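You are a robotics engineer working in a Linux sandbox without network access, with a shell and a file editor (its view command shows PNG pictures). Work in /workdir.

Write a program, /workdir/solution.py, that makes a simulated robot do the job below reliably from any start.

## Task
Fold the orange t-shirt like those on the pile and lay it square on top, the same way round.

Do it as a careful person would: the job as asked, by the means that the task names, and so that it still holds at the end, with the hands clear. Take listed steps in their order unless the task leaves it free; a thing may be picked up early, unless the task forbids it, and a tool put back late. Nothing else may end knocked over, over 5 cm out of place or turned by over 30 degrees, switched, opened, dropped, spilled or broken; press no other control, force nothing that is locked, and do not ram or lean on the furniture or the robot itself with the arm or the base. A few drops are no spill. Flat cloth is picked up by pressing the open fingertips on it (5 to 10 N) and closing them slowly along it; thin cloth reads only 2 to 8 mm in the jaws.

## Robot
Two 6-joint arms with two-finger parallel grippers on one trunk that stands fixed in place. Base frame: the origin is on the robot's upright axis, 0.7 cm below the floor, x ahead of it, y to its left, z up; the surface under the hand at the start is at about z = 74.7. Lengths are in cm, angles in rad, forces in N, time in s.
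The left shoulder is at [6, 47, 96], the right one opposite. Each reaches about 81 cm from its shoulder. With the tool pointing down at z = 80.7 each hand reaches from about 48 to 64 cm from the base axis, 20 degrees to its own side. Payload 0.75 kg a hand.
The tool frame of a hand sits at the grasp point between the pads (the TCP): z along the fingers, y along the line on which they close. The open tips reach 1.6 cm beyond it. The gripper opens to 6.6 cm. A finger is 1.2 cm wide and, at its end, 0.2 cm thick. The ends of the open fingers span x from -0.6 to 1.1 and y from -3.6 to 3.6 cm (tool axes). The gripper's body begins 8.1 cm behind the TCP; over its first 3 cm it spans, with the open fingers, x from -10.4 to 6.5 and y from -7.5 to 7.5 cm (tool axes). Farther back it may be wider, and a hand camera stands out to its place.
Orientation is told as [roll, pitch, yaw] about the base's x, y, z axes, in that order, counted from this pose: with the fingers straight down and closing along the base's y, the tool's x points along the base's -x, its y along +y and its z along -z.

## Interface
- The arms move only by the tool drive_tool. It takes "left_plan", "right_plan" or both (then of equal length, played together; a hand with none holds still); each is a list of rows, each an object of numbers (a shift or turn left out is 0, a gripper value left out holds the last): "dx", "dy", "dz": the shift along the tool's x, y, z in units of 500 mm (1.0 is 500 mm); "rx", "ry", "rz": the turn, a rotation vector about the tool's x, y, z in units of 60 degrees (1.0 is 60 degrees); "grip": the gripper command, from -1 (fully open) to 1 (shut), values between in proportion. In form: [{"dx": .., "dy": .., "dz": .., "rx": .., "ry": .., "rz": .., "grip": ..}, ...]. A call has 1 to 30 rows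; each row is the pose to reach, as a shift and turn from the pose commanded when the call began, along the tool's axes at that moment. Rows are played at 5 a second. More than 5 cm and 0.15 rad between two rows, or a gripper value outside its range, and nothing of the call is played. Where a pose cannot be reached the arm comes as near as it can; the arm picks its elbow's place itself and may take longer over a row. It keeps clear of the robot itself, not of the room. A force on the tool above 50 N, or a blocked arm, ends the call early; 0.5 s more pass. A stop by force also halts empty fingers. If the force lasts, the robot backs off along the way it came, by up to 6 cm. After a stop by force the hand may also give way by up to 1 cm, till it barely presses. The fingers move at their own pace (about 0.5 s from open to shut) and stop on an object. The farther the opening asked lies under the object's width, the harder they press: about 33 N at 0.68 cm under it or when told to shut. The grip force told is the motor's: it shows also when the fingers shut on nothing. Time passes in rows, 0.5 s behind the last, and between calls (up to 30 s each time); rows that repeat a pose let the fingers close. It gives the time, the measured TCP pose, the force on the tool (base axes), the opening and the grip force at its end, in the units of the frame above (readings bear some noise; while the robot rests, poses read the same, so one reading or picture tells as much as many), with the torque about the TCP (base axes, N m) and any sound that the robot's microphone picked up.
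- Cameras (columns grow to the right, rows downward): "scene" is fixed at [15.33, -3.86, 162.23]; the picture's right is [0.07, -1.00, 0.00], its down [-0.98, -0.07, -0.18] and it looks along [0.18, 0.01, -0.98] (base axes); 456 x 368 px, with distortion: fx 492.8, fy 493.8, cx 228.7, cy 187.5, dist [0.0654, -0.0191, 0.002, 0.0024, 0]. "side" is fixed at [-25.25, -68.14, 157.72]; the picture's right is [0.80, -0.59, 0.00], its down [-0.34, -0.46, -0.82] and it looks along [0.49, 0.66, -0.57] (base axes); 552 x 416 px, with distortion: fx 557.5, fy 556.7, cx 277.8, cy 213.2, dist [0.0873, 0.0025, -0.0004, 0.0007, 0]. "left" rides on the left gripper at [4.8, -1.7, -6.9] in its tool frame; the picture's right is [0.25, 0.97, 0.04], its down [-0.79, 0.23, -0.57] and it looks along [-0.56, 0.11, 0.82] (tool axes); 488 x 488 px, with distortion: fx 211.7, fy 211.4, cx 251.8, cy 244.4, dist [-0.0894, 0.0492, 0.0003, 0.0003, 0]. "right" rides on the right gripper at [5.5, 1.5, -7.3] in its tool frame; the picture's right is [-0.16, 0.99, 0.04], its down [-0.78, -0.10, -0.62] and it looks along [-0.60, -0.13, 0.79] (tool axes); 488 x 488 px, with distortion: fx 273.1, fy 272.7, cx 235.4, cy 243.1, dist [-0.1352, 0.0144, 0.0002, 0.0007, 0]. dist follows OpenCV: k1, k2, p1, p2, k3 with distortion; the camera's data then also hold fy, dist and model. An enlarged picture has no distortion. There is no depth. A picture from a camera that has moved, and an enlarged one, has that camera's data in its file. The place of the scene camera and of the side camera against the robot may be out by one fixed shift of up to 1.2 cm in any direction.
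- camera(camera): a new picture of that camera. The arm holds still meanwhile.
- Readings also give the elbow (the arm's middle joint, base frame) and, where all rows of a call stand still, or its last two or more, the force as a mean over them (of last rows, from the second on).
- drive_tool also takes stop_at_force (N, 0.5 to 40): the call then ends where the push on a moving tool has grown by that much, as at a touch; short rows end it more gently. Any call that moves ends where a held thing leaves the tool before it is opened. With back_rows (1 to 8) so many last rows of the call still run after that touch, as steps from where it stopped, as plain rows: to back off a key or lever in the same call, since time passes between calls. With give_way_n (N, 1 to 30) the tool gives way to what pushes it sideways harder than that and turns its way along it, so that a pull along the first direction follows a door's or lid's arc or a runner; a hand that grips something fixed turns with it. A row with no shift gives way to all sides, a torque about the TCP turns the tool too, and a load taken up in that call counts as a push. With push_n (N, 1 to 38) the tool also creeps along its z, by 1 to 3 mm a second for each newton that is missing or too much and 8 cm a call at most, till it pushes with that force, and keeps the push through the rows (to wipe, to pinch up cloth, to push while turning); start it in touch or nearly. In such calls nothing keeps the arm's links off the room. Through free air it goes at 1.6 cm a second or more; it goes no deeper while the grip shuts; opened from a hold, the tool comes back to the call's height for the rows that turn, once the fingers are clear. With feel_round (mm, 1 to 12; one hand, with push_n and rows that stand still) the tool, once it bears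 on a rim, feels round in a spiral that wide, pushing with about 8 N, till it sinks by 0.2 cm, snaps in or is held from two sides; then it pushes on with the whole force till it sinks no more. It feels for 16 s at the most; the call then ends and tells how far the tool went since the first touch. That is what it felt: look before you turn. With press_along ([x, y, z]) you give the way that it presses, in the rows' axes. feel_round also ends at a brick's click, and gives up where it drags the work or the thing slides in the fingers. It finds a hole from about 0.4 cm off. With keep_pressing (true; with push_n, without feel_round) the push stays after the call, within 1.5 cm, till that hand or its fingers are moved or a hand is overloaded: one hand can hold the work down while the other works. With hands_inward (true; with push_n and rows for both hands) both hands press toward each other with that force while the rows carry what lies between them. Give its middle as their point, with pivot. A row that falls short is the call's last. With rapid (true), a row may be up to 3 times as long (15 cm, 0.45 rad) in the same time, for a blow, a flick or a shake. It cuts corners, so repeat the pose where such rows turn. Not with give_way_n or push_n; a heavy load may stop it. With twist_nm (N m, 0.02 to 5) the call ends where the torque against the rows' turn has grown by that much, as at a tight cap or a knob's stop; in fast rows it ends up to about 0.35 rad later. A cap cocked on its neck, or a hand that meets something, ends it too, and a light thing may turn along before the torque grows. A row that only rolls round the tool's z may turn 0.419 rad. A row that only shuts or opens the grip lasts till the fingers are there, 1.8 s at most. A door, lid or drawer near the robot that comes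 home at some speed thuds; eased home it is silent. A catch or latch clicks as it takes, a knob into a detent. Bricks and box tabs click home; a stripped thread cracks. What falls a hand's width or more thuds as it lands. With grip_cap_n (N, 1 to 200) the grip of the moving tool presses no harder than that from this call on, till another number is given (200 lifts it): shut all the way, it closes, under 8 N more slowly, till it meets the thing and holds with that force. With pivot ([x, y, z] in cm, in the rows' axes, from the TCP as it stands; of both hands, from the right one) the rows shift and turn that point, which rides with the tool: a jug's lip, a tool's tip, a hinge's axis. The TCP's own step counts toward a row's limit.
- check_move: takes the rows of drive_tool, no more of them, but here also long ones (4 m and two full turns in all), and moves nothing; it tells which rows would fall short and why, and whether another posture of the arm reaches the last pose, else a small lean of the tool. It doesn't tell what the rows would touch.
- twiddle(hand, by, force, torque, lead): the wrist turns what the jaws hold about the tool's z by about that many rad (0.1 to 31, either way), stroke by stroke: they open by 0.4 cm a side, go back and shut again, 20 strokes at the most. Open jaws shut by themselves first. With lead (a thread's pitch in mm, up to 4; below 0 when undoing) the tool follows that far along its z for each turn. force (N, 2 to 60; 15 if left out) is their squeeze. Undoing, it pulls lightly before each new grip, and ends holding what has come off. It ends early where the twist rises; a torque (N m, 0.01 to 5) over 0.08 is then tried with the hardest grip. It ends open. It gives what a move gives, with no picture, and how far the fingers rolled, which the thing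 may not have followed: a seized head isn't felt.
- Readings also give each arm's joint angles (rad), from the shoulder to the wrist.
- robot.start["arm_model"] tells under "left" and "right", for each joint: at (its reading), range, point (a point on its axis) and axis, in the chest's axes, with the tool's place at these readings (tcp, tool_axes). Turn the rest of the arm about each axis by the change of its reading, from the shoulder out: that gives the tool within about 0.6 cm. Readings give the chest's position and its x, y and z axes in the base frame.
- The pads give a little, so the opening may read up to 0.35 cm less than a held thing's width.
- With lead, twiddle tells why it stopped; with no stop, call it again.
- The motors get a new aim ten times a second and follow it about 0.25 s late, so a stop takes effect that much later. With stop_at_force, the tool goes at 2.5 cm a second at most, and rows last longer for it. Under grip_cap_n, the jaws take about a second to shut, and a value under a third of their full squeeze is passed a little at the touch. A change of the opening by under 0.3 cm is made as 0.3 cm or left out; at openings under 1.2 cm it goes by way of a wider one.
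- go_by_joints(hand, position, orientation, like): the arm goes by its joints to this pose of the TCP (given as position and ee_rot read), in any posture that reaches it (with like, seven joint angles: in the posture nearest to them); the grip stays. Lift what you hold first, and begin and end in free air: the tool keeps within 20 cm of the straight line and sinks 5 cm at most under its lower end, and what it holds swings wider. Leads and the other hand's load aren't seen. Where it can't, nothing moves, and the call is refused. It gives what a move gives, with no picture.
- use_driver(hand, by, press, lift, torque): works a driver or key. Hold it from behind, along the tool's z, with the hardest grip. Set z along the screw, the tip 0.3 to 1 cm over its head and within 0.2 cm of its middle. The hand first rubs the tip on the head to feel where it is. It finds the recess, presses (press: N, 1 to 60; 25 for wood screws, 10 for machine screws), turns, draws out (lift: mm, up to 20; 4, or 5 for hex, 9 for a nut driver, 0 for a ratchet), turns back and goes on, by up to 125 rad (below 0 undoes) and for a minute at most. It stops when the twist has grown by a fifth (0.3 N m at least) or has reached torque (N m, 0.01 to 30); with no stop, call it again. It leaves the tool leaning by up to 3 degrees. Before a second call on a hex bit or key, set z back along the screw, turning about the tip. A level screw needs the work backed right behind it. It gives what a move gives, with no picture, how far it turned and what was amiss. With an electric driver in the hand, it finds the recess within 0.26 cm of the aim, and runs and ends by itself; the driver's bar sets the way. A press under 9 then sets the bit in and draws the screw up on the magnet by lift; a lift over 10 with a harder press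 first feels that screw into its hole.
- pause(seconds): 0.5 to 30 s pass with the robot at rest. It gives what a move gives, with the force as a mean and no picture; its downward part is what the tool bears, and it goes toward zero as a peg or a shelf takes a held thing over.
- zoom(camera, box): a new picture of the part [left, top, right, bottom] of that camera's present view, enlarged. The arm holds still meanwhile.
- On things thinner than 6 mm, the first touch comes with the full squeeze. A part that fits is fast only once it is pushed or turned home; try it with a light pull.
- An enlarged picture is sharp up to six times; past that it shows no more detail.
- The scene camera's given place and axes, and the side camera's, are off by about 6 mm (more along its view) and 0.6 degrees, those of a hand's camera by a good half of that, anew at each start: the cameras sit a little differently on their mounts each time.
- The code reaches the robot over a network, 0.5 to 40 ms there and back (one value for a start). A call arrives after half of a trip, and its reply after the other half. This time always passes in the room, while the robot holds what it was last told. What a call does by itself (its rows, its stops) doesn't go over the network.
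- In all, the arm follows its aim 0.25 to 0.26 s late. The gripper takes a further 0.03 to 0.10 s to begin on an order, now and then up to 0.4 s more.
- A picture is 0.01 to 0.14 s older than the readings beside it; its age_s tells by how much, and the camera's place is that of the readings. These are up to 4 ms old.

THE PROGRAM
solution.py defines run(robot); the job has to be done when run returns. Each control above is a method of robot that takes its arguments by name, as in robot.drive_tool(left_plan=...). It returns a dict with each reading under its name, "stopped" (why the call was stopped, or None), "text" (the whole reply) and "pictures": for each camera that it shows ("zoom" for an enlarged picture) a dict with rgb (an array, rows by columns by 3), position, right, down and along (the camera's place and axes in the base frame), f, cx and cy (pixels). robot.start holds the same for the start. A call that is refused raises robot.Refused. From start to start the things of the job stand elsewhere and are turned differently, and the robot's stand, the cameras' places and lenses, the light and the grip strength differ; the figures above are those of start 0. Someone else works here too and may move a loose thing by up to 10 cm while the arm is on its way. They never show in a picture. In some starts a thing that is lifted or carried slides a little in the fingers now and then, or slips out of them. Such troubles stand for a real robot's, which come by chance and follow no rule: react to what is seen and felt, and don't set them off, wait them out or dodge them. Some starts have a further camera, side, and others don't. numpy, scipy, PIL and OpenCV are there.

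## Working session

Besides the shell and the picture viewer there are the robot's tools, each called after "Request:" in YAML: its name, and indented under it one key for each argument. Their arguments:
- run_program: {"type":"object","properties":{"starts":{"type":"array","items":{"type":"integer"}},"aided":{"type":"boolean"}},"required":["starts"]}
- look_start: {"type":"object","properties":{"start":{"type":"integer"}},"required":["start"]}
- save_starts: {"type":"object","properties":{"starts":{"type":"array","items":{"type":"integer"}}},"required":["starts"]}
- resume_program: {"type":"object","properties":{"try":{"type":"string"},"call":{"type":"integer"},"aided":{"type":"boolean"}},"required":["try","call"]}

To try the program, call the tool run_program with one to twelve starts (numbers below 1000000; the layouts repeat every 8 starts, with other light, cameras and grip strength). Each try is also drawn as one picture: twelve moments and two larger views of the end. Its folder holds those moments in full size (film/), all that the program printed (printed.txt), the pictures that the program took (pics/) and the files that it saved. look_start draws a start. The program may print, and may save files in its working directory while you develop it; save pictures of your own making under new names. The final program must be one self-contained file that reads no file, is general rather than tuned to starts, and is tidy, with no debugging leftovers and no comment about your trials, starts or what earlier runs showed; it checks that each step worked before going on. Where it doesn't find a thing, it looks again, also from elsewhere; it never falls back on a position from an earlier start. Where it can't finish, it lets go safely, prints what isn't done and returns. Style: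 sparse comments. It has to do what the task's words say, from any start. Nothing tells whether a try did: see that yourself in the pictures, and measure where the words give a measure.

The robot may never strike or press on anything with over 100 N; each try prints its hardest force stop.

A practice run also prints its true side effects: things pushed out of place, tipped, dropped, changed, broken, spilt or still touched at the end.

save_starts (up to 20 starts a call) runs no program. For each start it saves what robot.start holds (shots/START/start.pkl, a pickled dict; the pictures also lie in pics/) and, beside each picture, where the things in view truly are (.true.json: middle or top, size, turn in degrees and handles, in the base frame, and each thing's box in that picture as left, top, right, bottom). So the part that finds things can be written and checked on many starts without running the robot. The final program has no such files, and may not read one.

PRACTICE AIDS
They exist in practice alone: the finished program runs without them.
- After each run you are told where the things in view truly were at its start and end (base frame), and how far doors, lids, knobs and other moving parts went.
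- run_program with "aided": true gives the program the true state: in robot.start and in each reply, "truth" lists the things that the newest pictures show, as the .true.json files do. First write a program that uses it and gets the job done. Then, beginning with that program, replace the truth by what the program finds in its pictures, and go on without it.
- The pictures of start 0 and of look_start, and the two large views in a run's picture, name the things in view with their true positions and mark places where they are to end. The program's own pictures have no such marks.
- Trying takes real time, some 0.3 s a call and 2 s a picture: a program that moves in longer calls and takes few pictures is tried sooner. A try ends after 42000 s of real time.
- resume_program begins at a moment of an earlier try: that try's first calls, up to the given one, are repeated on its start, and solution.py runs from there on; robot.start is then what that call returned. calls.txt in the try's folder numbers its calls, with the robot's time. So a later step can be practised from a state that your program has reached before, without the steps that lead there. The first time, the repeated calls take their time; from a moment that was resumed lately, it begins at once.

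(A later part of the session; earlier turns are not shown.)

```bash
cd /workdir/dev && cat vision.py scene.py
```

```text
SCALE = 5
X_MAX, X_MIN, Y_MAX, Y_MIN = 88, 12, 64, -72
GRID = np.stack(np.meshgrid(X_MAX - np.arange((X_MAX - X_MIN) * SCALE) / SCALE,
                            Y_MAX - np.arange((Y_MAX - Y_MIN) * SCALE) / SCALE, indexing='ij'), -1).astype('f4')


def to_world(pixels):
    return np.array([X_MAX, Y_MAX]) - np.asarray(pixels, float)[..., ::-1] / SCALE


def to_pixels(xy):
    return ((np.array([X_MAX, Y_MAX]) - np.asarray(xy, float)) * SCALE)[..., ::-1]


def sample(image, xy):
    p = to_pixels(xy)
    return ndimage.map_coordinates(image, [np.atleast_1d(p[..., 1]), np.atleast_1d(p[..., 0])], order=1, mode='nearest')


def disc(radius):
    size = 2 * int(round(radius * SCALE)) + 1
    return cv2.getStructuringElement(cv2.MORPH_ELLIPSE, (size, size))


def morph(mask, operation, radius):
    return cv2.morphologyEx(mask.astype('u1'), operation, disc(radius)) > 0


def blur(image, cm):
    return cv2.GaussianBlur(image.astype('f4'), (0, 0), cm * SCALE)


def polygon(points):
    image = np.zeros(GRID.shape[:2], 'u1')
    cv2.fillPoly(image, [np.round(to_pixels(points) * 16).astype('i4')], 1, shift=4)
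    return image > 0


def blobs(mask, least):
    labels, count = ndimage.label(mask)
    sizes = np.bincount(labels.ravel(), minlength=count + 1)
    return [labels == i for i in np.argsort(-sizes) if i and sizes[i] >= least * SCALE ** 2]


def area(mask):
    return mask.sum() / SCALE ** 2


def outline(mask):
    contour = max(cv2.findContours(mask.astype('u1'), cv2.RETR_EXTERNAL, cv2.CHAIN_APPROX_NONE)[0], key=len)
    return to_world(contour[:, 0])


class View:
    """Enlarged pictures from one camera place, with the correction of that place."""

    def __init__(self, tiles, tool=None):
        self.tiles, self.tool = tiles, tool
        self.origin = np.array(tiles[0]['position'], float)
        self.pivot = self.origin if tool is None else tool[0]
        self.spread = np.repeat([.012, .9] if tool is None else [.07, .4], 3)
        self.error = np.zeros(6)

    def place(self, error=None):
        error = self.error if error is None else error
        spin = turn(error[:3])
        return self.pivot + spin @ (self.origin - self.pivot) + error[3:], spin

    def ground(self, rays, z, error=None):
        centre, spin = self.place(error)
        rays = rays @ spin.T
        return centre[:2] + rays[:, :2] * (z - centre[2]) / rays[:, 2:]

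    def rays(self, xy, z, error=None):
        centre, spin = self.place(error)
        return (np.column_stack([xy, np.full(len(xy), z)]) - centre) @ spin

    def flat(self, z):
        """The picture laid onto the level z, and where it shows that level."""
        rays = self.rays(GRID.reshape(-1, 2), z).astype('f4')
        free = np.ones(len(rays), bool)
        if self.tool is not None:
            pos, rot = self.tool
            fingers = np.cross(rot[:, 1], pos + rot @ [1.5, 0, TIP + .2] - self.origin)
            free = rays @ fingers * (rot[:, 0] @ fingers) > 0
        total, weight = np.zeros((*GRID.shape[:2], 3), 'f4'), np.zeros(GRID.shape[:2], 'f4')
        for tile in self.tiles:
            depth = np.maximum(rays @ np.float32(tile['along']), 1e-3)
            u = (rays @ np.float32(tile['right']) / depth * tile['f'] + tile['cx']).reshape(weight.shape).astype('f4')
            v = (rays @ np.float32(tile['down']) / depth * tile['f'] + tile['cy']).reshape(weight.shape).astype('f4')
            rows, columns = tile['rgb'].shape[:2]
            inside = np.clip(np.minimum(np.minimum(u, columns - 1 - u), np.minimum(v, rows - 1 - v)) - 1, 0, 30)
            rgb = cv2.remap(cv2.GaussianBlur(tile['rgb'], (0, 0), .6), u, v, cv2.INTER_LINEAR).astype('f4')
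            inside *= free.reshape(weight.shape) & (rgb.max(2) > 2)
            shared = (inside > 0) & (weight > 0)
            if shared.sum() > 200:
                rgb *= total[shared].sum(0) / (rgb[shared] * weight[shared, None]).sum(0)
            total += rgb * inside[..., None]
            weight += inside
        return total / np.maximum(weight, 1e-6)[..., None], weight > 0

    def find_grain(self, z):
        rgb, seen = self.flat(z)
        seen = seen & (rgb.max(2) > 40)
        red = chroma(rgb)[..., 0]
        bare = morph(seen & (abs(red - np.median(red[seen])) < .17), cv2.MORPH_ERODE, .8)

        def mean(image, cm):
            return blur(image * bare, cm) / (blur(bare, cm) + 1e-4)
        grey = np.log(rgb.mean(2) + 4)
        grain = (mean(grey, .16) - mean(grey, .8)) * bare
        self.grain, self.bare, self.rgb = grain / np.sqrt(mean(grain ** 2, 2.4) + 1e-5), bare, rgb

    def classify(self, z, table):
        """Which parts of the level z show cloth, the print's green, or bare table."""
        self.rgb, seen = self.flat(z)
        self.seen = seen = morph(seen, cv2.MORPH_ERODE, .4)
        tint, light = chroma(self.rgb), self.rgb.max(2)
        sample = seen & table & (light > 40)
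        if area(sample) < 50:
            self.cloth = self.green = self.print = self.clear = sample & False
            return
        wood = sample & (tint[..., 0] < np.percentile(tint[sample, 0], 25) + .12)
        self.green = seen & (tint[..., 0] < min(np.median(tint[wood, 0]) - .17, .02)) & (tint[..., 1] > .2) & (light > 40)
        tint -= np.median(tint[wood], 0)
        red = sample & (tint[..., 0] > .25)
        orange = np.median(tint[red], 0) if area(red) > 30 else np.array([.4, .4])
        weights = orange * [1, .25]
        share = tint @ (weights / (weights @ orange))
        cloth = morph(seen & (share > .55) & (tint[..., 0] > .12), cv2.MORPH_OPEN, .2)
        self.green = morph(morph(self.green, cv2.MORPH_CLOSE, .6), cv2.MORPH_OPEN, .4) & morph(cloth, cv2.MORPH_DILATE, 5)
        self.cloth = ndimage.binary_fill_holes(morph(cloth | self.green, cv2.MORPH_CLOSE, .3))
        self.print = morph(self.cloth & ~cloth, cv2.MORPH_OPEN, 1)
        self.clear = seen & ~self.cloth & (abs(share) < .55) & (light > .35 * np.median(light[wood]))

    def features(self):
        image = np.clip(128 + 45 * self.grain, 0, 255).astype('u1')
        points, looks = cv2.SIFT_create(contrastThreshold=.02, edgeThreshold=30).detectAndCompute(image, self.bare.astype('u1'))
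        return to_world(np.reshape([p.pt for p in points], (-1, 2)) - .25), looks


def match_features(a, b):
    """Rough pairs of table points, found however far the views are off."""
    (spots_a, looks_a), (spots_b, looks_b) = a, b
    if min(len(spots_a), len(spots_b)) < 10:
        return np.zeros((0, 2, 2))
    pairs = np.reshape([(spots_a[m.queryIdx], spots_b[m.trainIdx]) for m, n in cv2.BFMatcher().knnMatch(looks_a, looks_b, k=2)
                        if m.distance < .85 * n.distance], (-1, 2, 2))
    pairs = pairs[np.linalg.norm(pairs[:, 0] - pairs[:, 1], axis=1) < 16]
    if len(pairs) < 12:
        return pairs[:0]
    good = cv2.findHomography(pairs[:, 0], pairs[:, 1], cv2.RANSAC, .45)[1]
    return pairs[good[:, 0] > 0] if good is not None and good.sum() >= 12 else pairs[:0]


def match_patches(a, b, reach):
    """Exact pairs of table points in two views that agree to within reach."""
    h, w, r = 12, 20, int(reach * SCALE)
    shared = cv2.blur((a.bare & b.bare).astype('f4'), (2 * w + 1, 2 * h + 1))
    pairs = []
    for row in range(h + r, shared.shape[0] - h - r, 16):
        for column in range(w + r, shared.shape[1] - w - r, 24):
            if shared[row, column] < .9:
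                continue
            score = cv2.matchTemplate(b.grain[row - h - r:row + h + r + 1, column - w - r:column + w + r + 1],
                                      a.grain[row - h:row + h + 1, column - w:column + w + 1], cv2.TM_CCOEFF_NORMED)
            _, best, _, (u, v) = cv2.minMaxLoc(score)
            if best < .65 or not (0 < u < 2 * r and 0 < v < 2 * r):
                continue
            n = score[v - 1:v + 2, u - 1:u + 2]
            mixed = (n[2, 2] + n[0, 0] - n[0, 2] - n[2, 0]) / 4
            bend = np.array([[n[1, 0] + n[1, 2] - 2 * best, mixed], [mixed, n[0, 1] + n[2, 1] - 2 * best]])
            if np.linalg.det(bend) > 1e-5:
                fine = np.linalg.solve(bend, [(n[1, 0] - n[1, 2]) / 2, (n[0, 1] - n[2, 1]) / 2])
                pairs.append(to_world([[column, row], np.array([column + u - r, row + v - r]) + fine]))
    return np.reshape(pairs, (-1, 2, 2))


def adjust(free, links, z, z_spread, noise):
    """Correct the free views' places and the table's height so that paired points coincide."""
    links = [(a, b, a.rays(pairs[:, 0], z), b.rays(pairs[:, 1], z)) for a, b, pairs in links if len(pairs) >= 3]
    if not links:
        return z

    def residuals(x):
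        errors = {v: x[6 * i:6 * i + 6] for i, v in enumerate(free)}
        gaps = []
        for a, b, rays_a, rays_b in links:
            rays = b.rays(a.ground(rays_a, x[-1], errors.get(a)), x[-1], errors.get(b))
            gaps.append((rays * rays_b[:, 2:] / rays[:, 2:] - rays_b)[:, :2])
        gaps = np.concatenate(gaps) / [noise, 3 * noise]
        gaps /= np.sqrt(1 + soft * np.sum(gaps ** 2, axis=1, keepdims=True) ** power)
        return np.concatenate([gaps.ravel(), *[errors[v] / v.spread for v in free], [(x[-1] - z) / z_spread]])
    x = np.concatenate([*[v.error for v in free], [z]])
    for soft, power in ((1, .5), (.25, .9)):
        x = least_squares(residuals, x, x_scale='jac', max_nfev=20, ftol=1e-4).x
    for i, v in enumerate(free):
        v.error = x[6 * i:6 * i + 6]
    return x[-1]


def register(free, known, z, z_spread, rough=True):
    """Bring views into line with each other and with known ones; gives the table's height and the matched points."""
    couples = [(a, b) for i, a in enumerate(free) for b in known + free[:i]]
    for view in free:
        view.find_grain(z)
    if rough:
        found = {view: view.features() for view in known + free}
        adjust(free, [(a, b, match_features(found[a], found[b])) for a, b in couples], z, z_spread, .2)
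    for reach, noise in ((2.5, .1), (1.2, .05)):
        for view in free:
            view.find_grain(z)
        links = [(a, b, match_patches(a, b, reach)) for a, b in couples]
        z = adjust(free, links, z, z_spread, noise)
    for view in free:
        view.find_grain(z)
    return z, links
PRINT_OFFSET = 3.6


def chroma(rgb):
    logs = np.log(blur(rgb, .15) + 4)
    return logs[..., :2] - logs[..., 1:]


def frame(angle):
    return np.array([[np.cos(angle), np.sin(angle)], [-np.sin(angle), np.cos(angle)]])


def middle(mask):
    return GRID[mask].mean(0).astype(float)


def hull(points):
    return cv2.convexHull(np.float32(points))[:, 0].astype(float)


def depth_inside(corners, points):
    """How far points lie inside a convex polygon (negative: outside)."""
    edges = np.roll(corners, -1, 0) - corners
    normals = edges[:, ::-1] * [-1, 1] / np.linalg.norm(edges, axis=1, keepdims=True)
    normals *= np.sign(np.sum(normals * (corners.mean(0) - corners), axis=1, keepdims=True))
    return (np.asarray(points) @ normals.T - np.sum(normals * corners, axis=1)).min(-1)


def find_table(views, spots):
    """Corners of the table: its grain is alike in all views only as far as its top goes."""
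    agree, weight = np.zeros((2, *GRID.shape[:2]), 'f4')
    for i, a in enumerate(views):
        for b in views[:i]:
            agree += a.grain * b.grain
            weight += (a.grain ** 2 + b.grain ** 2) / 2 * (a.bare & b.bare)
    inner = polygon(hull(spots))
    slopes = np.concatenate([np.stack(np.gradient(v.grain), -1)[inner & v.bare] for v in views])
    axes = frame(wrap(heading(np.linalg.eigh(slopes.T @ slopes)[1][:, 1]), np.pi / 2))
    local, held = GRID @ axes.T, spots @ axes.T
    low, high = np.percentile(held, [8, 92], axis=0)
    steps = sum(np.linalg.norm(np.gradient(blur(np.log(v.rgb + 4), .3), axis=(0, 1)), axis=(0, 3)) * morph(v.rgb.max(2) > 0, cv2.MORPH_ERODE, 1.2)
                for v in views)
    limits = np.zeros((2, 2))
    for k in (0, 1):
        band = (local[..., 1 - k] > low[1 - k]) & (local[..., 1 - k] < high[1 - k])
        for j, (sign, begin) in enumerate(((-1, low[k]), (1, high[k]))):
            bins = np.floor(2 * sign * (local[..., k] - begin)).astype(int) + 8
            use = band & (bins >= 0)
            a, w, step = (np.convolve(np.bincount(bins[use], v[use], 400), np.ones(3), 'same') for v in (agree, weight, steps))
            end = 8 + np.argmax(((a < .3 * w) | (w < 20))[8:])
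            limits[j, k] = begin + sign * (end - 15.5 + np.argmax(step[end - 8:end + 8])) / 2
    return np.array([[limits[i, 0], limits[j, 1]] for i, j in ((0, 0), (1, 0), (1, 1), (0, 1))]) @ axes


class Block:
    """A stack of folded cloth as an upright box; angle is the heading of its collar end."""

    def __init__(self, centre, angle, length, width, height):
        self.centre, self.angle = np.array(centre, float), angle
        self.length, self.width, self.height = length, width, height
        self.axes = frame(angle)

    def corners(self, margin=0):
        half = np.array([self.length, self.width]) / 2 + margin
        return self.centre + np.array([[1, 1], [-1, 1], [-1, -1], [1, -1]]) * half @ self.axes

    def shadow(self, view, z, margin=0):
        """The part of the table that the block hides from a view."""
        eye, corners = view.place()[0], self.corners(margin)
        return hull([*corners, *(eye[:2] + (corners - eye[:2]) * (eye[2] - z) / (eye[2] - z - self.height - margin))])


def rim(view, mask):
    """Points where mask borders on bare table in a view."""
    edge = morph(mask, cv2.MORPH_DILATE, .2) & ~mask
    return GRID[edge & view.clear][::2].astype(float)


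def fit_block(views, z, guess, spread, reach=3.5):
    """The block whose outline suits all views best, and the share of the outline that lies on it."""
    start = np.array([*guess.centre, guess.angle, guess.length, guess.width, guess.height])
    x = start
    for reach, noise in ((reach, 1.), (2., .3)):
        rims = []
        for view in views:
            points = rim(view, view.cloth)
            points = points[depth_inside(Block(x[:2], *x[2:]).shadow(view, z), points) > -reach]
            rims.append(points[depth_inside(hull([*points, x[:2]]), points) < 3 * noise] if len(points) > 10 else points)

        def gaps(x):
            block = Block(x[:2], *x[2:])
            return np.concatenate([depth_inside(block.shadow(v, z), points) + .1 for v, points in zip(views, rims)])

        def residuals(x):
            g = gaps(x) / noise
            return np.concatenate([.3 * g / (1 + g ** 2) ** .4, (x - start) / spread])
        x = least_squares(residuals, x, diff_step=1e-3, x_scale=[1, 1, .1, 1, 1, 1], max_nfev=25).x
    g = gaps(x)
    return Block(x[:2], *x[2:]), np.sum(abs(g) < .7) / (len(g) + 20)


def limes(view, z, height):
    """Middles and radii of the whole, round green prints that a view shows, taken to lie at height."""
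    eye, found = view.place()[0], []
    shrink = (eye[2] - z - height) / (eye[2] - z)
    for blob in blobs(view.print, 35):
        centre, radius = cv2.minEnclosingCircle(np.float32(outline(blob)))
        if area(blob) > .72 * np.pi * radius ** 2 and view.cloth[morph(blob, cv2.MORPH_DILATE, .4)].all():
            found.append((eye[:2] + (middle(blob) - eye[:2]) * shrink, np.sqrt(area(blob) / np.pi) * shrink))
    return found


def find_block(views, z, like, near=None):
    """A folded shirt of about the size `like`, found by its print; None if no view shows one."""
    inside = np.any([v.cloth for v in views], 0) & ~np.any([v.clear for v in views], 0)
    spots, best = [], (None, .4)
    for lime, radius in (found for view in views for found in limes(view, z, like.height)):
        if any(distance(lime, s) < 3 for s in spots) or (near is not None and distance(lime, near) > 18):
            continue
        spots.append(lime)

        def placed(angle):
            return Block(lime + PRINT_OFFSET * frame(angle)[0], angle, like.length, like.width, like.height)

        def cover(block):
            return 2 * inside[polygon(block.corners())].mean() - inside[polygon(block.corners(2))].mean()
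        block = fit_block(views, z, max(map(placed, np.arange(0, 2 * np.pi, .1)), key=cover), [5, 5, .5, 2, 2, 1])[0]
        angle = block.angle + np.pi / 2 * np.round(wrap(heading(block.centre - lime) - block.angle) / (np.pi / 2))
        guess = Block(block.centre, wrap(angle), like.length, like.width, like.height)
        block, quality = fit_block(views, z, guess, [5, 5, .5, 1, 1, .5])
        block.lime = lime
        if quality > best[1]:
            best = block, quality
    return best[0]


class Sight:
    """What one round of views shows of the shirt."""

    def __init__(self, views, z, table, pile=None):
        self.views = views
        free = [v.seen & ~polygon(pile.shadow(v, z, .8)) if pile else v.seen for v in views]
        cloth = np.any([v.cloth & f for v, f in zip(views, free)], 0) & ~np.any([v.clear for v in views], 0)
        parts = [b for b in blobs(morph(morph(cloth, cv2.MORPH_OPEN, .3), cv2.MORPH_CLOSE, 1), 15) if area(b & table) > 15]
        self.mask = ndimage.binary_fill_holes(parts[0]) if parts else cloth & False
        self.face_up = max(area((v.green | v.print) & f & self.mask) for v, f in zip(views, free)) > 15
        self.area = area(self.mask)
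        self.depth = blur(ndimage.distance_transform_edt(self.mask) - ndimage.distance_transform_edt(~self.mask), .3) / SCALE

    def inward(self, xy, radius=3):
        """Direction into the cloth at a point of its outline."""
        return unit(middle((distance(GRID, xy) < radius) & self.mask) - xy)

    def tips(self):
        """Corners of the outline, the sharpest first."""
        points = outline(self.mask)
        filled = sample(cv2.filter2D(self.mask.astype('f4'), -1, disc(3) / disc(3).sum()), points)
        peaks = np.flatnonzero(filled <= ndimage.minimum_filter1d(filled, 6 * SCALE, mode='wrap'))
        return points[peaks[np.argsort(filled[peaks])]]

    def edge(self, start, way):
        """The last point of the cloth on a ray that starts inside it."""
        points = start + np.outer(np.arange(0, 40, .1), way)
        return points[np.argmax(sample(self.depth, points) < 0)]

    def sides_at(self, pose, places):
        """For each place along the shirt, how far the cloth goes across: to the near side and to the far side."""
        return np.array([[pose.local(self.edge(pose.world([a, 0]), s * pose.axes[1]))[1] for s in (1, -1)] for a in places])

    def ends_at(self, pose, places, start):
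        """For each place across the shirt, how far the cloth goes along: to the collar's end and to the other."""
        return np.array([[pose.local(self.edge(pose.world([start, c]), s * pose.axes[0]))[0] for s in (1, -1)] for c in places])
```

```bash
cd /workdir/dev && cat shirt.py job.py
```

```text
# Half of the flat shirt: along (from the neck towards the collar's side) and across.
NAPE, NECK, SHOULDER, CUFF, UNDERCUFF, ARMPIT, HEM, HEM_MIDDLE = HALF = np.array(
    [[-1.5, 0], [0, 5.3], [-4.8, 14.7], [-14, 26.3], [-21, 21], [-19.8, 17], [-46.6, 16.5], [-46.6, 0]])


class Pose:
    """Where the shirt lies: its neck, and the heading from the hem to the neck."""

    def __init__(self, x, y, angle):
        self.origin, self.angle, self.axes = np.array([x, y]), angle, frame(angle)

    def world(self, points):
        return self.origin + np.asarray(points) @ self.axes

    def local(self, points):
        return (np.asarray(points) - self.origin) @ self.axes.T


def along(corners, side=1):
    """Points one centimetre apart on a run of the half outline, each with its outward normal."""
    rows = []
    for a, b in zip(corners, corners[1:]):
        count = max(1, int(round(distance(a, b))))
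        rows += [[a + (b - a) * (i + .5) / count, unit(b - a)[::-1] * [1, -1]] for i in range(count)]
    return np.array(rows) * [1, side]


def misfit(sight, pose, marks):
    """Distance of each mark from the outline, the more where the outline faces another way."""
    points, normals = pose.world(marks[:, 0]), marks[:, 1] @ pose.axes
    facing = (sample(sight.depth, points - normals) - sample(sight.depth, points + normals)) / 2
    return np.hypot(sample(sight.depth, points), 2 * (1 - facing))


def refine(sight, pose, marks):
    x = [*pose.origin, pose.angle]
    for noise in (2, .8):
        x = least_squares(lambda x: sample(sight.depth, Pose(*x).world(marks[:, 0])), x, loss='cauchy', f_scale=noise,
                          x_scale=[1, 1, .04], diff_step=1e-3, max_nfev=30).x
    return Pose(*x)


class Side:
    """One side of the shirt, from its hem corner to its cuff; sign is that of its across values."""

    def __init__(self, pose, sign, cuff, hem, sleeve):
        self.pose, self.sign, self.cuff, self.hem, self.sleeve = pose, sign, cuff, hem, sleeve


def find_sides(sight):
    """Stretches of the outline that run straight from a corner to an armpit and on round a sleeve."""
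    ring = ndimage.gaussian_filter1d(outline(sight.mask), 2, axis=0, mode='wrap')
    sides = []
    for tip in sight.tips()[:9]:
        for way in (1, -1):
            run = np.roll(ring, -np.argmin(distance(ring, tip)), 0)[::way]
            lengths = np.cumsum(distance(run, np.roll(run, 1, 0)))
            run = np.column_stack([np.interp(np.arange(0, 60, .5), lengths, values) for values in run.T])
            seam = run[10:36]
            axis = np.linalg.svd(seam - seam.mean(0))[2][0]
            axes = frame(heading(axis * np.sign(axis @ (seam[-1] - seam[0]))))
            sign = -np.sign(np.sum(sample(sight.depth, seam + axes[1]) - sample(sight.depth, seam - axes[1])))
            corner = seam.mean(0) + axes[0] * ((tip - seam.mean(0)) @ axes[0])
            pose = Pose(*(corner - HEM * [1, sign] @ axes), heading(axes[0]))
            a, c = (pose.local(run) * [1, sign]).T
            top = 44 + np.argmax((c + .25 * a)[44:105])
            armpit = np.argmax(c[42:74] - c[32:64] > 3) + 32
            straight = np.ptp(c[10:36]) < 1.5 and -5 < c[0] - HEM[1] < 2.5
            sleeve = c[armpit + 10] - c[armpit] > 3 and top - armpit < 44 and 21 < c[top] < 33 and -28 < a[top] < -7
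            if straight and sleeve and all(distance(run[top], s.cuff) > 4 or s.sign != sign for s in sides):
                sides.append(Side(pose, sign, run[top], tip, run[top + 10]))
    return sides
STATIONS = ((34, 21, 119, -.035), (37.5, 20, 120, .15), (41, 19, 120, .34))
PILE_STATIONS = ((44, 44, 120, .3), (36, 46, 119, 0))
FOLDED = Block((0, 0), 0, 21.5, 19.5, 5.6)
THIN = .12
BITE = 3.9


class Failed(Exception):
    """The job cannot be finished."""


class Setback(Exception):
    """A step did not work; the shirt has to be looked at anew."""


def expect(condition, trouble):
    if not condition:
        raise Setback(trouble)


class Bench:
    """Looking at the table, and the ways in which the hands handle cloth on it."""

    def __init__(self, robot):
        self.robot, self.rig = robot, Rig(robot)
        self.hands = self.left, self.right = self.rig.hands
        self.pile = None
        self.count = 0; self.truth = {}  #D

    def tiles(self, camera):
        rows, columns = self.robot.start['pictures'][camera]['rgb'].shape[:2]
        w, h = columns // 2 + 6, rows // 2 + 6
        boxes = [[u, v, u + w, v + h] for v in ((0, rows - h) if camera == 'scene' else (0,)) for u in (0, columns - w)]
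        replies = [self.robot.zoom(camera=camera, box=box) for box in boxes]
        self.truth.update({(t['name'], round(t['top_z']) if 'folded' in t['name'] else 0): t for r in replies for t in r.get('truth') or []})  #D
        return [reply['pictures']['zoom'] for reply in replies]

    def park(self, hands):
        routes = {}
        for hand in hands:
            raised, home = at(hand.pos, max(hand.pos[2], 100)), np.array([30, 45 * hand.side, 112])
            routes[hand] = [(raised, None), ((raised + home) / 2, upright(hand.outward(raised))), (home, DOWN, OPEN)]
        if not self.rig.move(routes):
            for hand in hands:
                hand.pos, hand.rot = routes[hand][-1][:2]
        for hand in hands:
            self.rig.settle(hand)

    def shoot(self, pile_too):
        self.truth = {}  #D
        self.park(self.hands)
        views = [View(self.tiles('scene'))]
        for station in STATIONS + PILE_STATIONS * pile_too:
            x, y, z, tilt = station
            hands = self.hands if station in STATIONS else [self.right]
            self.rig.move({h: [((x, y * h.side, z), upright(0, tilt))] for h in hands}, rest=1)
            views += [View(self.tiles(h.name), (h.seen_pos, h.seen_rot)) for h in hands]
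        return views

    def survey(self):
        """Line the cameras up, find the table by sight and touch, and find the pile."""
        self.known = views = self.shoot(True)
        z, links = register(views, [], 74.7, 2)
        self.table = find_table(views, np.concatenate([pairs[:, 0] for _, _, pairs in links]))
        self.top = polygon(self.table)
        for view in views:
            view.classify(z, self.top)
        self.z = self.touch(views, z)
        log('table z %.2f stereo %.2f' % (self.z, z), self.table.round(0).tolist())  #D
        self.rig.floor = self.z - .6
        links = register(views, [], self.z, .1, rough=False)[1]
        log('links', [sum(len(p) for a, b, p in links if v in (a, b)) for v in views])  #D
        return self.interpret(views, 'survey')

    def touch(self, views, z):
        room = ndimage.distance_transform_edt(self.top & ~np.any([v.cloth for v in views], 0)) / SCALE
        hand = self.left
        spot = GRID.reshape(-1, 2)[np.argmax(np.minimum(room, 10) - .3 * abs(distance(GRID, hand.shoulder[:2]) - 46) - 9 * (GRID[..., 0] < 32))]
        self.rig.move({hand: [(at(spot, z + 20), DOWN), (at(spot, z + TIP + 4), DOWN)]})
        for _ in range(4):
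            self.rig.move({hand: [(at(spot, z + TIP - 5), DOWN)]}, step=.5, stop_at_force=6)
            height = hand.seen_pos[2]
            self.rig.move({hand: [(hand.pos - .4 * UP, DOWN)]})
            if hand.seen_pos[2] > height - .25:
                self.rig.move({hand: [(at(spot, z + 20), DOWN)]})
                return height - TIP
        raise Failed('the table was not felt')

    def look(self, tag, pile_too=False):
        views = self.shoot(pile_too)
        for view, known in zip(views, self.known):
            view.error = known.error
        return self.interpret(views, tag)

    def glance(self, tag):
        """A look with the fixed camera alone, while the hands stay where they are."""
        view = View(self.tiles('scene'))
        view.error = self.known[0].error
        view.classify(self.z, self.top)
        sight = Sight([view], self.z, self.top, self.pile)
        self.dump(sight, tag)  #D
        return sight

    def interpret(self, views, tag):
        for view in views:
            view.classify(self.z, self.top)
        pile = None if self.covered else find_block(views, self.z, FOLDED, self.pile and self.pile.centre)
        if pile and (not self.pile or distance(pile.lime, self.pile.lime) > 1):
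            self.pile = pile
            log('pile', pile.centre, round(np.degrees(pile.angle)), np.array([pile.length, pile.width, pile.height]))  #D
        if not self.pile:
            raise Failed('the pile was not found')
        sight = Sight(views, self.z, self.top, self.pile)
        self.dump(sight, tag)  #D
        return sight
    covered = False

    def dump(self, sight, tag):  #D
        self.count += 1; V = sight.views  #D
        self.tee = self.truth.get(('orange t-shirt', 0)); t = self.tee or {}  #D
        log('LOOK', self.count, tag, 'area %.0f' % sight.area, t.get('own_corners'), t.get('neck'), t.get('lies_open'), 'real %.0f' % (time.time() - T0))  #D
        pack = [([{k: (cv2.imencode('.jpg', v, [cv2.IMWRITE_JPEG_QUALITY, 96])[1] if k == 'rgb' else v) for k, v in tile.items()} for tile in v.tiles], v.tool, v.error) for v in V]  #D
        pickle.dump(dict(views=pack, z=self.z, table=self.table, pile=self.pile.__dict__, truth=list(self.truth.values()), mask=np.packbits(sight.mask)), open('look%02d_%s.pkl' % (self.count, tag), 'wb'))  #D
        W = [v.seen * (1 / (1 + (distance(GRID, v.origin[:2]) / (v.origin[2] - self.z) * 3) ** 2)) ** 4 * (v.rgb.max(2) > 40) for v in V]  #D
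        im = (sum(v.rgb * w[..., None] for v, w in zip(V, W)) / np.maximum(sum(W), 1e-12)[..., None]).clip(0, 255).astype('u1')  #D
        cv2.imwrite('look%02d_%s.jpg' % (self.count, tag), im[..., ::-1])  #D

    def snap(self, tag, camera, point, size):  #D
        c = self.robot.camera(camera=camera)['pictures'][camera]; d = np.asarray(point) - c['position']; w = d @ c['along']  #D
        u, v, r = c['cx'] + c['f'] * (d @ c['right']) / w, c['cy'] + c['f'] * (d @ c['down']) / w, min(c['f'] * size / 2 / abs(w), 180)  #D
        u, v = np.clip(u, r, c['rgb'].shape[1] - r), np.clip(v, r, c['rgb'].shape[0] - r)  #D
        im = self.robot.zoom(camera=camera, box=[int(u - r), int(v - r), int(u + r), int(v + r)])['pictures']['zoom']['rgb']  #D
        self.count += 1; cv2.imwrite('snap%02d_%s.jpg' % (self.count, tag), (im if camera in ('scene', 'side') else im[::-1, ::-1])[..., ::-1])  #D

    def watch(self, hand, eye, target):  #D
        d = np.subtract(target, eye); self.rig.move({hand: [(eye, upright(heading(d), np.pi / 2 + np.arcsin(unit(d)[2]) + .25), OPEN)]})  #D

    def peek(self, tag): pass  #D

    def rim_at(self, first, second, axis, value):
        a, b = self.table[first], self.table[second]
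        return (a + (value - a[axis]) * (b - a) / (b - a)[axis])[1 - axis]

    def near_edge(self, *ys):
        return max(self.rim_at(0, 3, 1, y) for y in ys)

    def far_edge(self, y):
        return self.rim_at(1, 2, 1, y)

    def left_edge(self, x):
        return self.rim_at(3, 2, 0, x)

    @property
    def pile_edge(self):
        return self.pile.corners()[:, 1].max()

    def carry(self, *stages, **options):
        """Move hands that hold cloth through stages, each of which has a pose for every hand."""
        expect(self.rig.move({h: [stage[h] for stage in stages] for h in stages[0]}, **options), 'an arm could not follow')
        self.check_hold(stages[0])

    def check_hold(self, hands):
        expect(all(h.gap > THIN for h in hands), 'a hand has no hold of the cloth')

    def pinch(self, grips, gap=4.6, rots=None):
        """grips: for each hand the spot where its fingers are to meet, and the way in which one of them sweeps there."""
        rots, sweeps, above = dict(rots or {}), {}, {}
        for hand, (spot, way) in grips.items():
            farthest = max(spot, spot - gap / 2 * way, key=lambda p: distance(p, hand.shoulder[:2]))
            rot = rots.setdefault(hand, hand.pinching(at(farthest, self.z), heading(way)))
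            log('pinch', hand.name, spot, round(np.degrees(heading(way))), None if rot is None else np.degrees(Rot.from_matrix(rot @ DOWN.T).as_euler('xyz')).round())  #D
            expect(rot is not None, 'the cloth is out of reach')
            sweeps[hand] = gap / 2 * rot[:, 1] * (1 if rot[:2, 1] @ way > 0 else -1)
            above[hand] = at(spot, self.z) - sweeps[hand] - (TIP + .9) * rot[:, 2]
        routes = {h: [(above[h] + 14 * UP, rots[h], opening(gap)), (above[h] + 2.8 * UP, rots[h])] for h in grips}
        expect(self.rig.move(routes, rest=1), 'an arm could not get to the cloth')
        self.rig.steer({h: (above[h], rots[h]) for h in grips})
        before = {h: h.seen_pos for h in grips}
        shares = [0, 0, *np.linspace(0, 1, 7), 1]
        if self.rig.play({h: [(h.pos + t * sweeps[h], h.rot, opening((1 - t) * gap)) for t in shares] for h in grips}, push_n=6):
            for hand in grips:
                hand.pos = hand.pos + hand.rot[:, 2] * ((hand.seen_pos - before[hand]) @ hand.rot[:, 2] + .2)
                hand.adrift = True
        self.check_hold(grips)

    def let_go(self, hands, gap=4.5):
        self.rig.move({h: [(None, None, opening(gap)), (None, None), (h.pos + 10 * UP, None)] for h in hands})

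    def pat(self, hand, spots, closing, height):
        """Press the open fingertips briefly on each spot, to set a crease."""
        for spot in spots:
            rot = hand.pinching(at(spot, self.z + height), closing)
            if rot is not None:
                low = at(spot, self.z + height) - TIP * rot[:, 2]
                self.rig.move({hand: [(low + 7 * UP, rot, OPEN), (low + 3 * UP, rot)]}, rest=1)
                self.rig.move({hand: [(low + hand.lag, rot)]}, step=1)
                self.rig.move({hand: [(low + 8 * UP, rot)]})

    def shove(self, start, end, height):
        """Push against an edge of folded cloth with both open fingers of the right hand."""
        hand = self.right
        farthest = max(start, end, key=lambda p: distance(p, hand.shoulder[:2]))
        rot = hand.pinching(at(farthest, self.z + height), heading(end - start) + np.pi / 2)
        log('shove', start, end, rot is not None)  #D
        if rot is None or min(start[0], end[0]) < 23:
            return
        start, end = (at(p, self.z + height) - TIP * rot[:, 2] for p in (start, end))
        self.rig.move({hand: [(start + 13 * UP, rot, OPEN), (start + 7 * UP, rot)]}, rest=1)
        self.rig.steer({hand: (start, rot)})
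        self.rig.steer({hand: (end, rot)}, step=1)
        self.peek('shoved')  #D
        back = hand.pos + 1.5 * unit(start - end)
        self.rig.move({hand: [(back, rot), (back + 12 * UP, rot)]})
```

```bash
cd /workdir/dev && cat unfold.py fold.py
```

```text
HANG = 55


class Spreader(Bench):
    """Getting the shirt to lie open and face down."""

    def grip_at(self, sight, tip):
        way = sight.inward(tip)
        return tip + BITE * way, way

    def berth(self):
        """The pose in which the shirt is folded: where both hands reach it, clear of the pile."""
        y = max(np.clip(self.left_edge(40) - 1, 37.5, 40), self.pile_edge - HEM[0] + 2)
        return Pose(max(self.near_edge(y, y + HEM[0]) + 10.5, 39), y, np.pi / 2)

    def trail(self, hand, sight, tip):
        """Lift the shirt by one tip and lower it halfway, so that its lowest tip lies free; gives the way it went."""
        self.pinch({hand: self.grip_at(sight, tip)}, gap=5.6)
        y = np.clip(self.pile_edge + 14, -3, 8)
        if hand is self.left:
            start, way = np.array([max(self.near_edge(y) + 16, 40), y]), np.array([0, 1])
        else:
            start, way = np.array([max(self.near_edge(y) + 6, 32), y]), np.array([1, 0])
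        rot = upright(hand.outward(start))
        self.carry(*({hand: pose} for pose in (
            (hand.pos + 22 * UP, upright(hand.yaw)), (at(start, self.z + HANG + 6), rot), (None, None),
            (at(start, self.z + HANG - 1), rot), (at(start + 25 * way, self.z + HANG - 24), rot))))
        return way

    def drop(self, hand, way):
        self.carry({hand: (at(hand.pos[:2] + (12 if hand is self.left else 0) * way, self.z + 9), None)})
        self.let_go([hand], JAWS)
        self.lead = -way

    def take_pair(self):
        """Note how the hands are turned against the line between them; gives that line's turn."""
        angle = heading(self.left.pos - self.right.pos) - np.pi / 2
        for hand in self.hands:
            hand.turned = np.clip(wrap(hand.yaw - angle + hand.side * .6), -1.1, 1.1) - hand.side * .6
        return wrap(angle)

    def pair(self, xs, ys, heights):
        """Poses of both hands with their fingertips at these places over the table."""
        places = np.broadcast_arrays(xs, ys, heights)
        return {h: (np.array([x, y, self.z + TIP + height]), upright(h.turned)) for h, x, y, height in zip(self.hands, *places)}

    def spread(self, hand, sight, tip):
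        """Hold the shirt by this tip and by the one that then hangs lowest, and lay it down taut."""
        other = self.right if hand is self.left else self.left
        self.park([other])
        way = self.trail(hand, sight, tip)
        sight = self.glance('trail')
        tip = min(sight.tips(), key=lambda p: p @ way)
        if other.spare(tip) < 0 or distance(tip, hand.pos[:2]) < 14:
            return self.drop(hand, way)
        self.pinch({other: self.grip_at(sight, tip)}, gap=5.6)
        self.take_pair()
        y = min(max(self.pile_edge + 31, 10), self.left_edge(32) - 29)
        near = max(self.near_edge(y - 25, y + 25), 23) + 6
        apart = np.array([.5, -.5])
        self.carry({hand: (None, None), other: (other.pos + 14 * UP, None)}, self.pair(near + 26, y + 36 * apart, 34))
        for span in np.arange(40, 58, 3.5):
            self.carry(self.pair(near + 26, y + span * apart, 34))
            reached = distance(self.left.seen_pos, self.right.seen_pos)
            log('span %.1f reached %.1f' % (span, reached))  #D
            if span - reached > 2.6:
                break
        ys = y + (reached - 1) * apart
        self.carry(self.pair(near + 30, ys, 31), self.pair(near + 7, ys, 6.5), self.pair(near, ys, 1.8))
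        self.let_go(self.hands)
        self.lead = np.array([1, 0])

    def turn_over(self, sight, side):
        """Hang the shirt from a cuff and a hem corner and lay it away, so that its other side lies near and flat."""
        self.pinch({self.left: self.grip_at(sight, side.cuff), self.right: self.grip_at(sight, side.hem)}, gap=5.2)
        angle = self.take_pair()
        ys = self.berth().origin[1] + np.array([CUFF[0], HEM[0] + 2.5])
        near, far = max(self.near_edge(ys[0]) + 3, 28), min(self.far_edge(ys[0]) - 4, 70)
        centre, half = np.array([45, ys.mean()]), np.ptp(ys) / 2 * frame(angle / 2)[1]
        raised = {h: (h.pos + 16 * UP, upright(h.yaw)) for h in self.hands}
        midway = {h: (at(centre + h.side * half, self.z + 40), upright(h.outward(centre))) for h in self.hands}
        hung = self.pair(near, ys, [51, 42])
        self.carry(raised, midway, self.pair(near + 8, ys, [54, 45]), hung, hung, hung)
        self.peek('hung')  #D
        self.carry(self.pair([far - 8, far - 12], ys, [12, 6]), self.pair([far, far - 8], ys, 3))
        self.let_go(self.hands)
        self.lead = np.array([0, -1])

    def within_reach(self, sight, side):
        return all(h.spare(tip + 2.5 * sight.inward(tip)) > 0 for h, tip in zip(self.hands, (side.cuff, side.hem)))

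    def lies_open(self, sight, side):
        return side.sign > 0 and abs(side.pose.angle - np.pi / 2) < .6 and sight.area > 1200 and not sight.face_up

    def loosen(self, sight, sides):
        """One step towards a side that both hands can take."""
        sleeves = [s.sleeve for s in sides if self.left.spare(s.sleeve) > 0]
        if sleeves:
            return self.spread(self.left, sight, sleeves[0])
        tips = [t for t in sight.tips() if max(h.spare(t + 2.5 * sight.inward(t)) for h in self.hands) > 0]
        if not tips:
            raise Failed('the shirt lies out of reach')
        if self.lead is None or sight.area < 400:
            tip = next((t for t in tips if self.left.spare(t) > 0), tips[0])
            hand = self.left if self.left.spare(tip) > 0 else max(self.hands, key=lambda h: h.spare(tip))
            return self.drop(hand, self.trail(hand, sight, tip))
        tip = max(tips[:5], key=lambda t: t @ self.lead)
        self.spread(self.right if distance(tip, self.right.shoulder[:2]) < 70 else self.left, sight, tip)
class Folder(Spreader):
    """Folding the open shirt: both sides in, then the hem up to the collar."""

    def side_grips(self, sight, pose, sign, cuff):
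        """Where the hands pinch the cuff and the hem corner of one side."""
        out = sign * pose.axes[1]
        hem = sight.edge(pose.world([-35, 13 * sign]), -pose.axes[0])
        corner = sight.edge(hem + 2 * pose.axes[0] - 3 * out, out)
        return {h: (p - max(BITE, 28.1 - p[0]) * out, -out) for h, p in zip(self.hands, (cuff, corner))}

    def fold_over(self, creases, targets, heights, way):
        """Carry the pinched edges over their creases to the targets, and wipe them flat there."""
        rots = {h: h.reaching(at(xy, self.z + TIP + 2), upright(h.turned)) for h, xy in zip(self.hands, targets)}
        tops = np.add(heights, .9 * distance(creases, targets))
        for spots, levels, rounds in ((creases, tops, 2), (targets, heights, 3)):
            self.rig.steer({h: (at(xy, self.z + level) - TIP * rots[h][:, 2], rots[h])
                            for h, xy, level in zip(self.hands, spots, levels)}, rounds, step=2)
            self.check_hold(self.hands)
            self.peek('over')  #D
        self.rig.move({h: [(h.pos + at(.3 * way, 0), None, opening(2.5)), (h.pos + at(4.5 * way, 0), None)] for h in self.hands}, step=.9)
        self.peek('wiped')  #D
        self.rig.move({h: [(h.pos + 10 * UP, None)] for h in self.hands})

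    def fold_side(self, pose, sign, held, lines, heights):
        """held: the pinched points of the open shirt; lines: how far from its middle the crease is to run at each."""
        creases = [pose.world([a, sign * line]) for (a, _), line in zip(held, lines)]
        targets = [pose.world([a, sign * (2 * line + .6) - c]) for (a, c), line in zip(held, lines)]
        log('fold side', sign, np.array(held).tolist(), lines, np.array(targets).tolist())  #D
        self.fold_over(creases, targets, heights, -sign * pose.axes[1])

    def fold_near(self, sight, side):
        """Take the near side, lay the shirt out afresh towards the robot and fold that side in."""
        grips = self.side_grips(sight, side.pose, 1, side.cuff)
        self.pinch(grips)
        held = np.array([CUFF - [-1, distance(grips[self.left][0], side.cuff)], [HEM[0] + 2, HEM[1] - BITE]])
        for hand in self.hands:
            hand.turned = wrap(hand.yaw - side.pose.angle + np.pi / 2)
        pose = self.berth()
        x, ys = pose.origin[0], pose.world(held)[:, 1]
        far = min(self.far_edge(ys[0]) - 3, 71)
        hung = self.pair([far, 66], ys, [51, 42])
        self.carry({h: (h.pos + [4, 0, 14], None) for h in self.hands}, self.pair(54, ys, [53, 44]), hung, hung)
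        self.peek('hung')  #D
        self.carry(self.pair([far - 9, 62], ys, [40, 31]), self.pair([x - 6, x - 1], ys, [17, 9]))
        self.rig.steer(self.pair([x - 17, x - 10], ys, [11, 5]), 1, step=2)
        self.peek('dragged')  #D
        self.rig.steer(self.pair([x - 17, x - 11], ys, [5, 2.5]), 1, step=2)
        sight = self.glance('laid')
        marks = along([ARMPIT, HEM, HEM - [0, 8]], -1)
        pose = refine(sight, pose, marks)
        log('laid', pose.origin, np.degrees(pose.angle), 'wanted', self.berth().origin, misfit(sight, pose, marks).round(1))  #D
        self.fold_side(pose, 1, held, (9.9, 8.9), (1.5, 1.2))
        return pose

    def fold_far(self, pose):
        sight = self.look('near')
        body = np.concatenate([along([NAPE, NECK]), along([NAPE, NECK, SHOULDER], -1), along([ARMPIT, HEM, HEM_MIDDLE], -1)])
        pose = refine(sight, pose, body)
        near = sight.sides_at(pose, range(-42, -5, 3))[:, 0]
        log('half', pose.origin, np.degrees(pose.angle), 'near', near, 'fit', np.mean(misfit(sight, pose, body) < 1.5), sight.face_up)  #D
        expect(not sight.face_up and np.mean(misfit(sight, pose, body) < 1.5) > .7, 'the shirt does not lie flat')
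        expect(5.5 < near.min() and near.max() < 12.5, 'the near side is not folded straight')
        cuff = max((sight.edge(pose.world([a, 0]), -pose.axes[1]) for a in range(-18, -12)), key=lambda p: -p @ pose.axes[1])
        grips = self.side_grips(sight, pose, -1, cuff)
        self.pinch(grips)
        for hand in self.hands:
            hand.turned = hand.yaw
        chest = near[-6:].mean()
        line = 9.6 + (9.6 - chest) / 2
        self.fold_side(pose, -1, [pose.local(grips[h][0]) for h in self.hands], (line, line - .7), (2.2, 1.2))
        return pose, chest

    def fold_hem(self, pose, chest):
        sight = self.look('far')
        places = np.arange(-42, -5)
        for _ in range(2):
            slope, offset = np.polyfit(places, sight.sides_at(pose, places).mean(1), 1)
            pose = Pose(*pose.world([0, offset]), pose.angle + np.arctan(slope))
            pose = Pose(*pose.world([sight.ends_at(pose, (NECK[1], -NECK[1]), -9)[:, 0].mean(), 0]), pose.angle)
        edges = sight.sides_at(pose, places)
        widths = edges[:, 0] - edges[:, 1]
        across = edges[:3].mean() + np.array([-7, 7])
        hems = sight.ends_at(pose, across * .8, -30)[:, 1]
        log('strip', pose.origin, np.degrees(pose.angle), 'widths', widths[::3], 'middles', edges.mean(1)[::3], 'hems', hems, 'chest', chest)  #D
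        expect(abs(widths[-18:].mean() - self.pile.width) < 3 and widths.max() < self.pile.width + 4, 'the sides are not folded to width')
        held = np.column_stack([hems + 3.5, across])
        way, rot = pose.axes[0], upright(pose.angle + 1.35)
        self.rig.move({self.right: [((34, -24, self.z + 26), upright(1.5))]})
        self.pinch({h: (pose.world(p), frame(pose.angle - .3)[0]) for h, p in zip(self.hands, held)}, 5.4, {self.right: rot})
        for hand in self.hands:
            hand.turned = hand.yaw
        # Both hands reach the collar only once the strip has been drawn along by its raised hem.
        rise, slack = 18, 8
        pull = max(d for d in np.arange(0, 14, .5) if not d or distance(pose.world(held[0] - [d, 0]), self.left.shoulder[:2]) < 73)
        self.carry({h: (at(pose.world(p + [slack - 2, 0]), self.z + rise + TIP), None) for h, p in zip(self.hands, held)}, step=2.5)
        goals = {}
        for hand, point in zip(self.hands, held):
            tips = at(pose.world(point - [pull, 0]), self.z + rise)
            rot = hand.reaching(tips + TIP * UP, upright(hand.turned))
            goals[hand] = tips - TIP * rot[:, 2], rot
        self.rig.steer(goals, step=2)
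        self.peek('drawn')  #D
        drawn = np.mean([p[0] - pose.local(h.fingertips[:2])[0] for h, p in zip(self.hands, held)]) + slack
        n0 = self.tee['neck']; self.glance('drawn'); log('drawn', drawn, 'pull', pull, 'true', distance(n0, self.tee['neck']), [h.fingertips[2] - self.z for h in self.hands])  #D
        pose = Pose(*pose.world([-drawn, 0]), pose.angle)
        ends = np.column_stack([np.full(2, -.6 - 3.5), across - across.mean() + edges[-18:].mean()])
        self.fold_over(pose.world((held + ends) / 2), pose.world(ends), (2.5, 2.5), way)
        self.park([self.left])
        self.rig.move({self.right: [((36, -10, self.z + 20), upright(1.5))]})
        self.pat(self.right, [pose.world([hems.mean() / 2 + 2, c]) for c in (0, 4.5, -4.5)], pose.angle + np.pi / 2, .9)
        return pose
```

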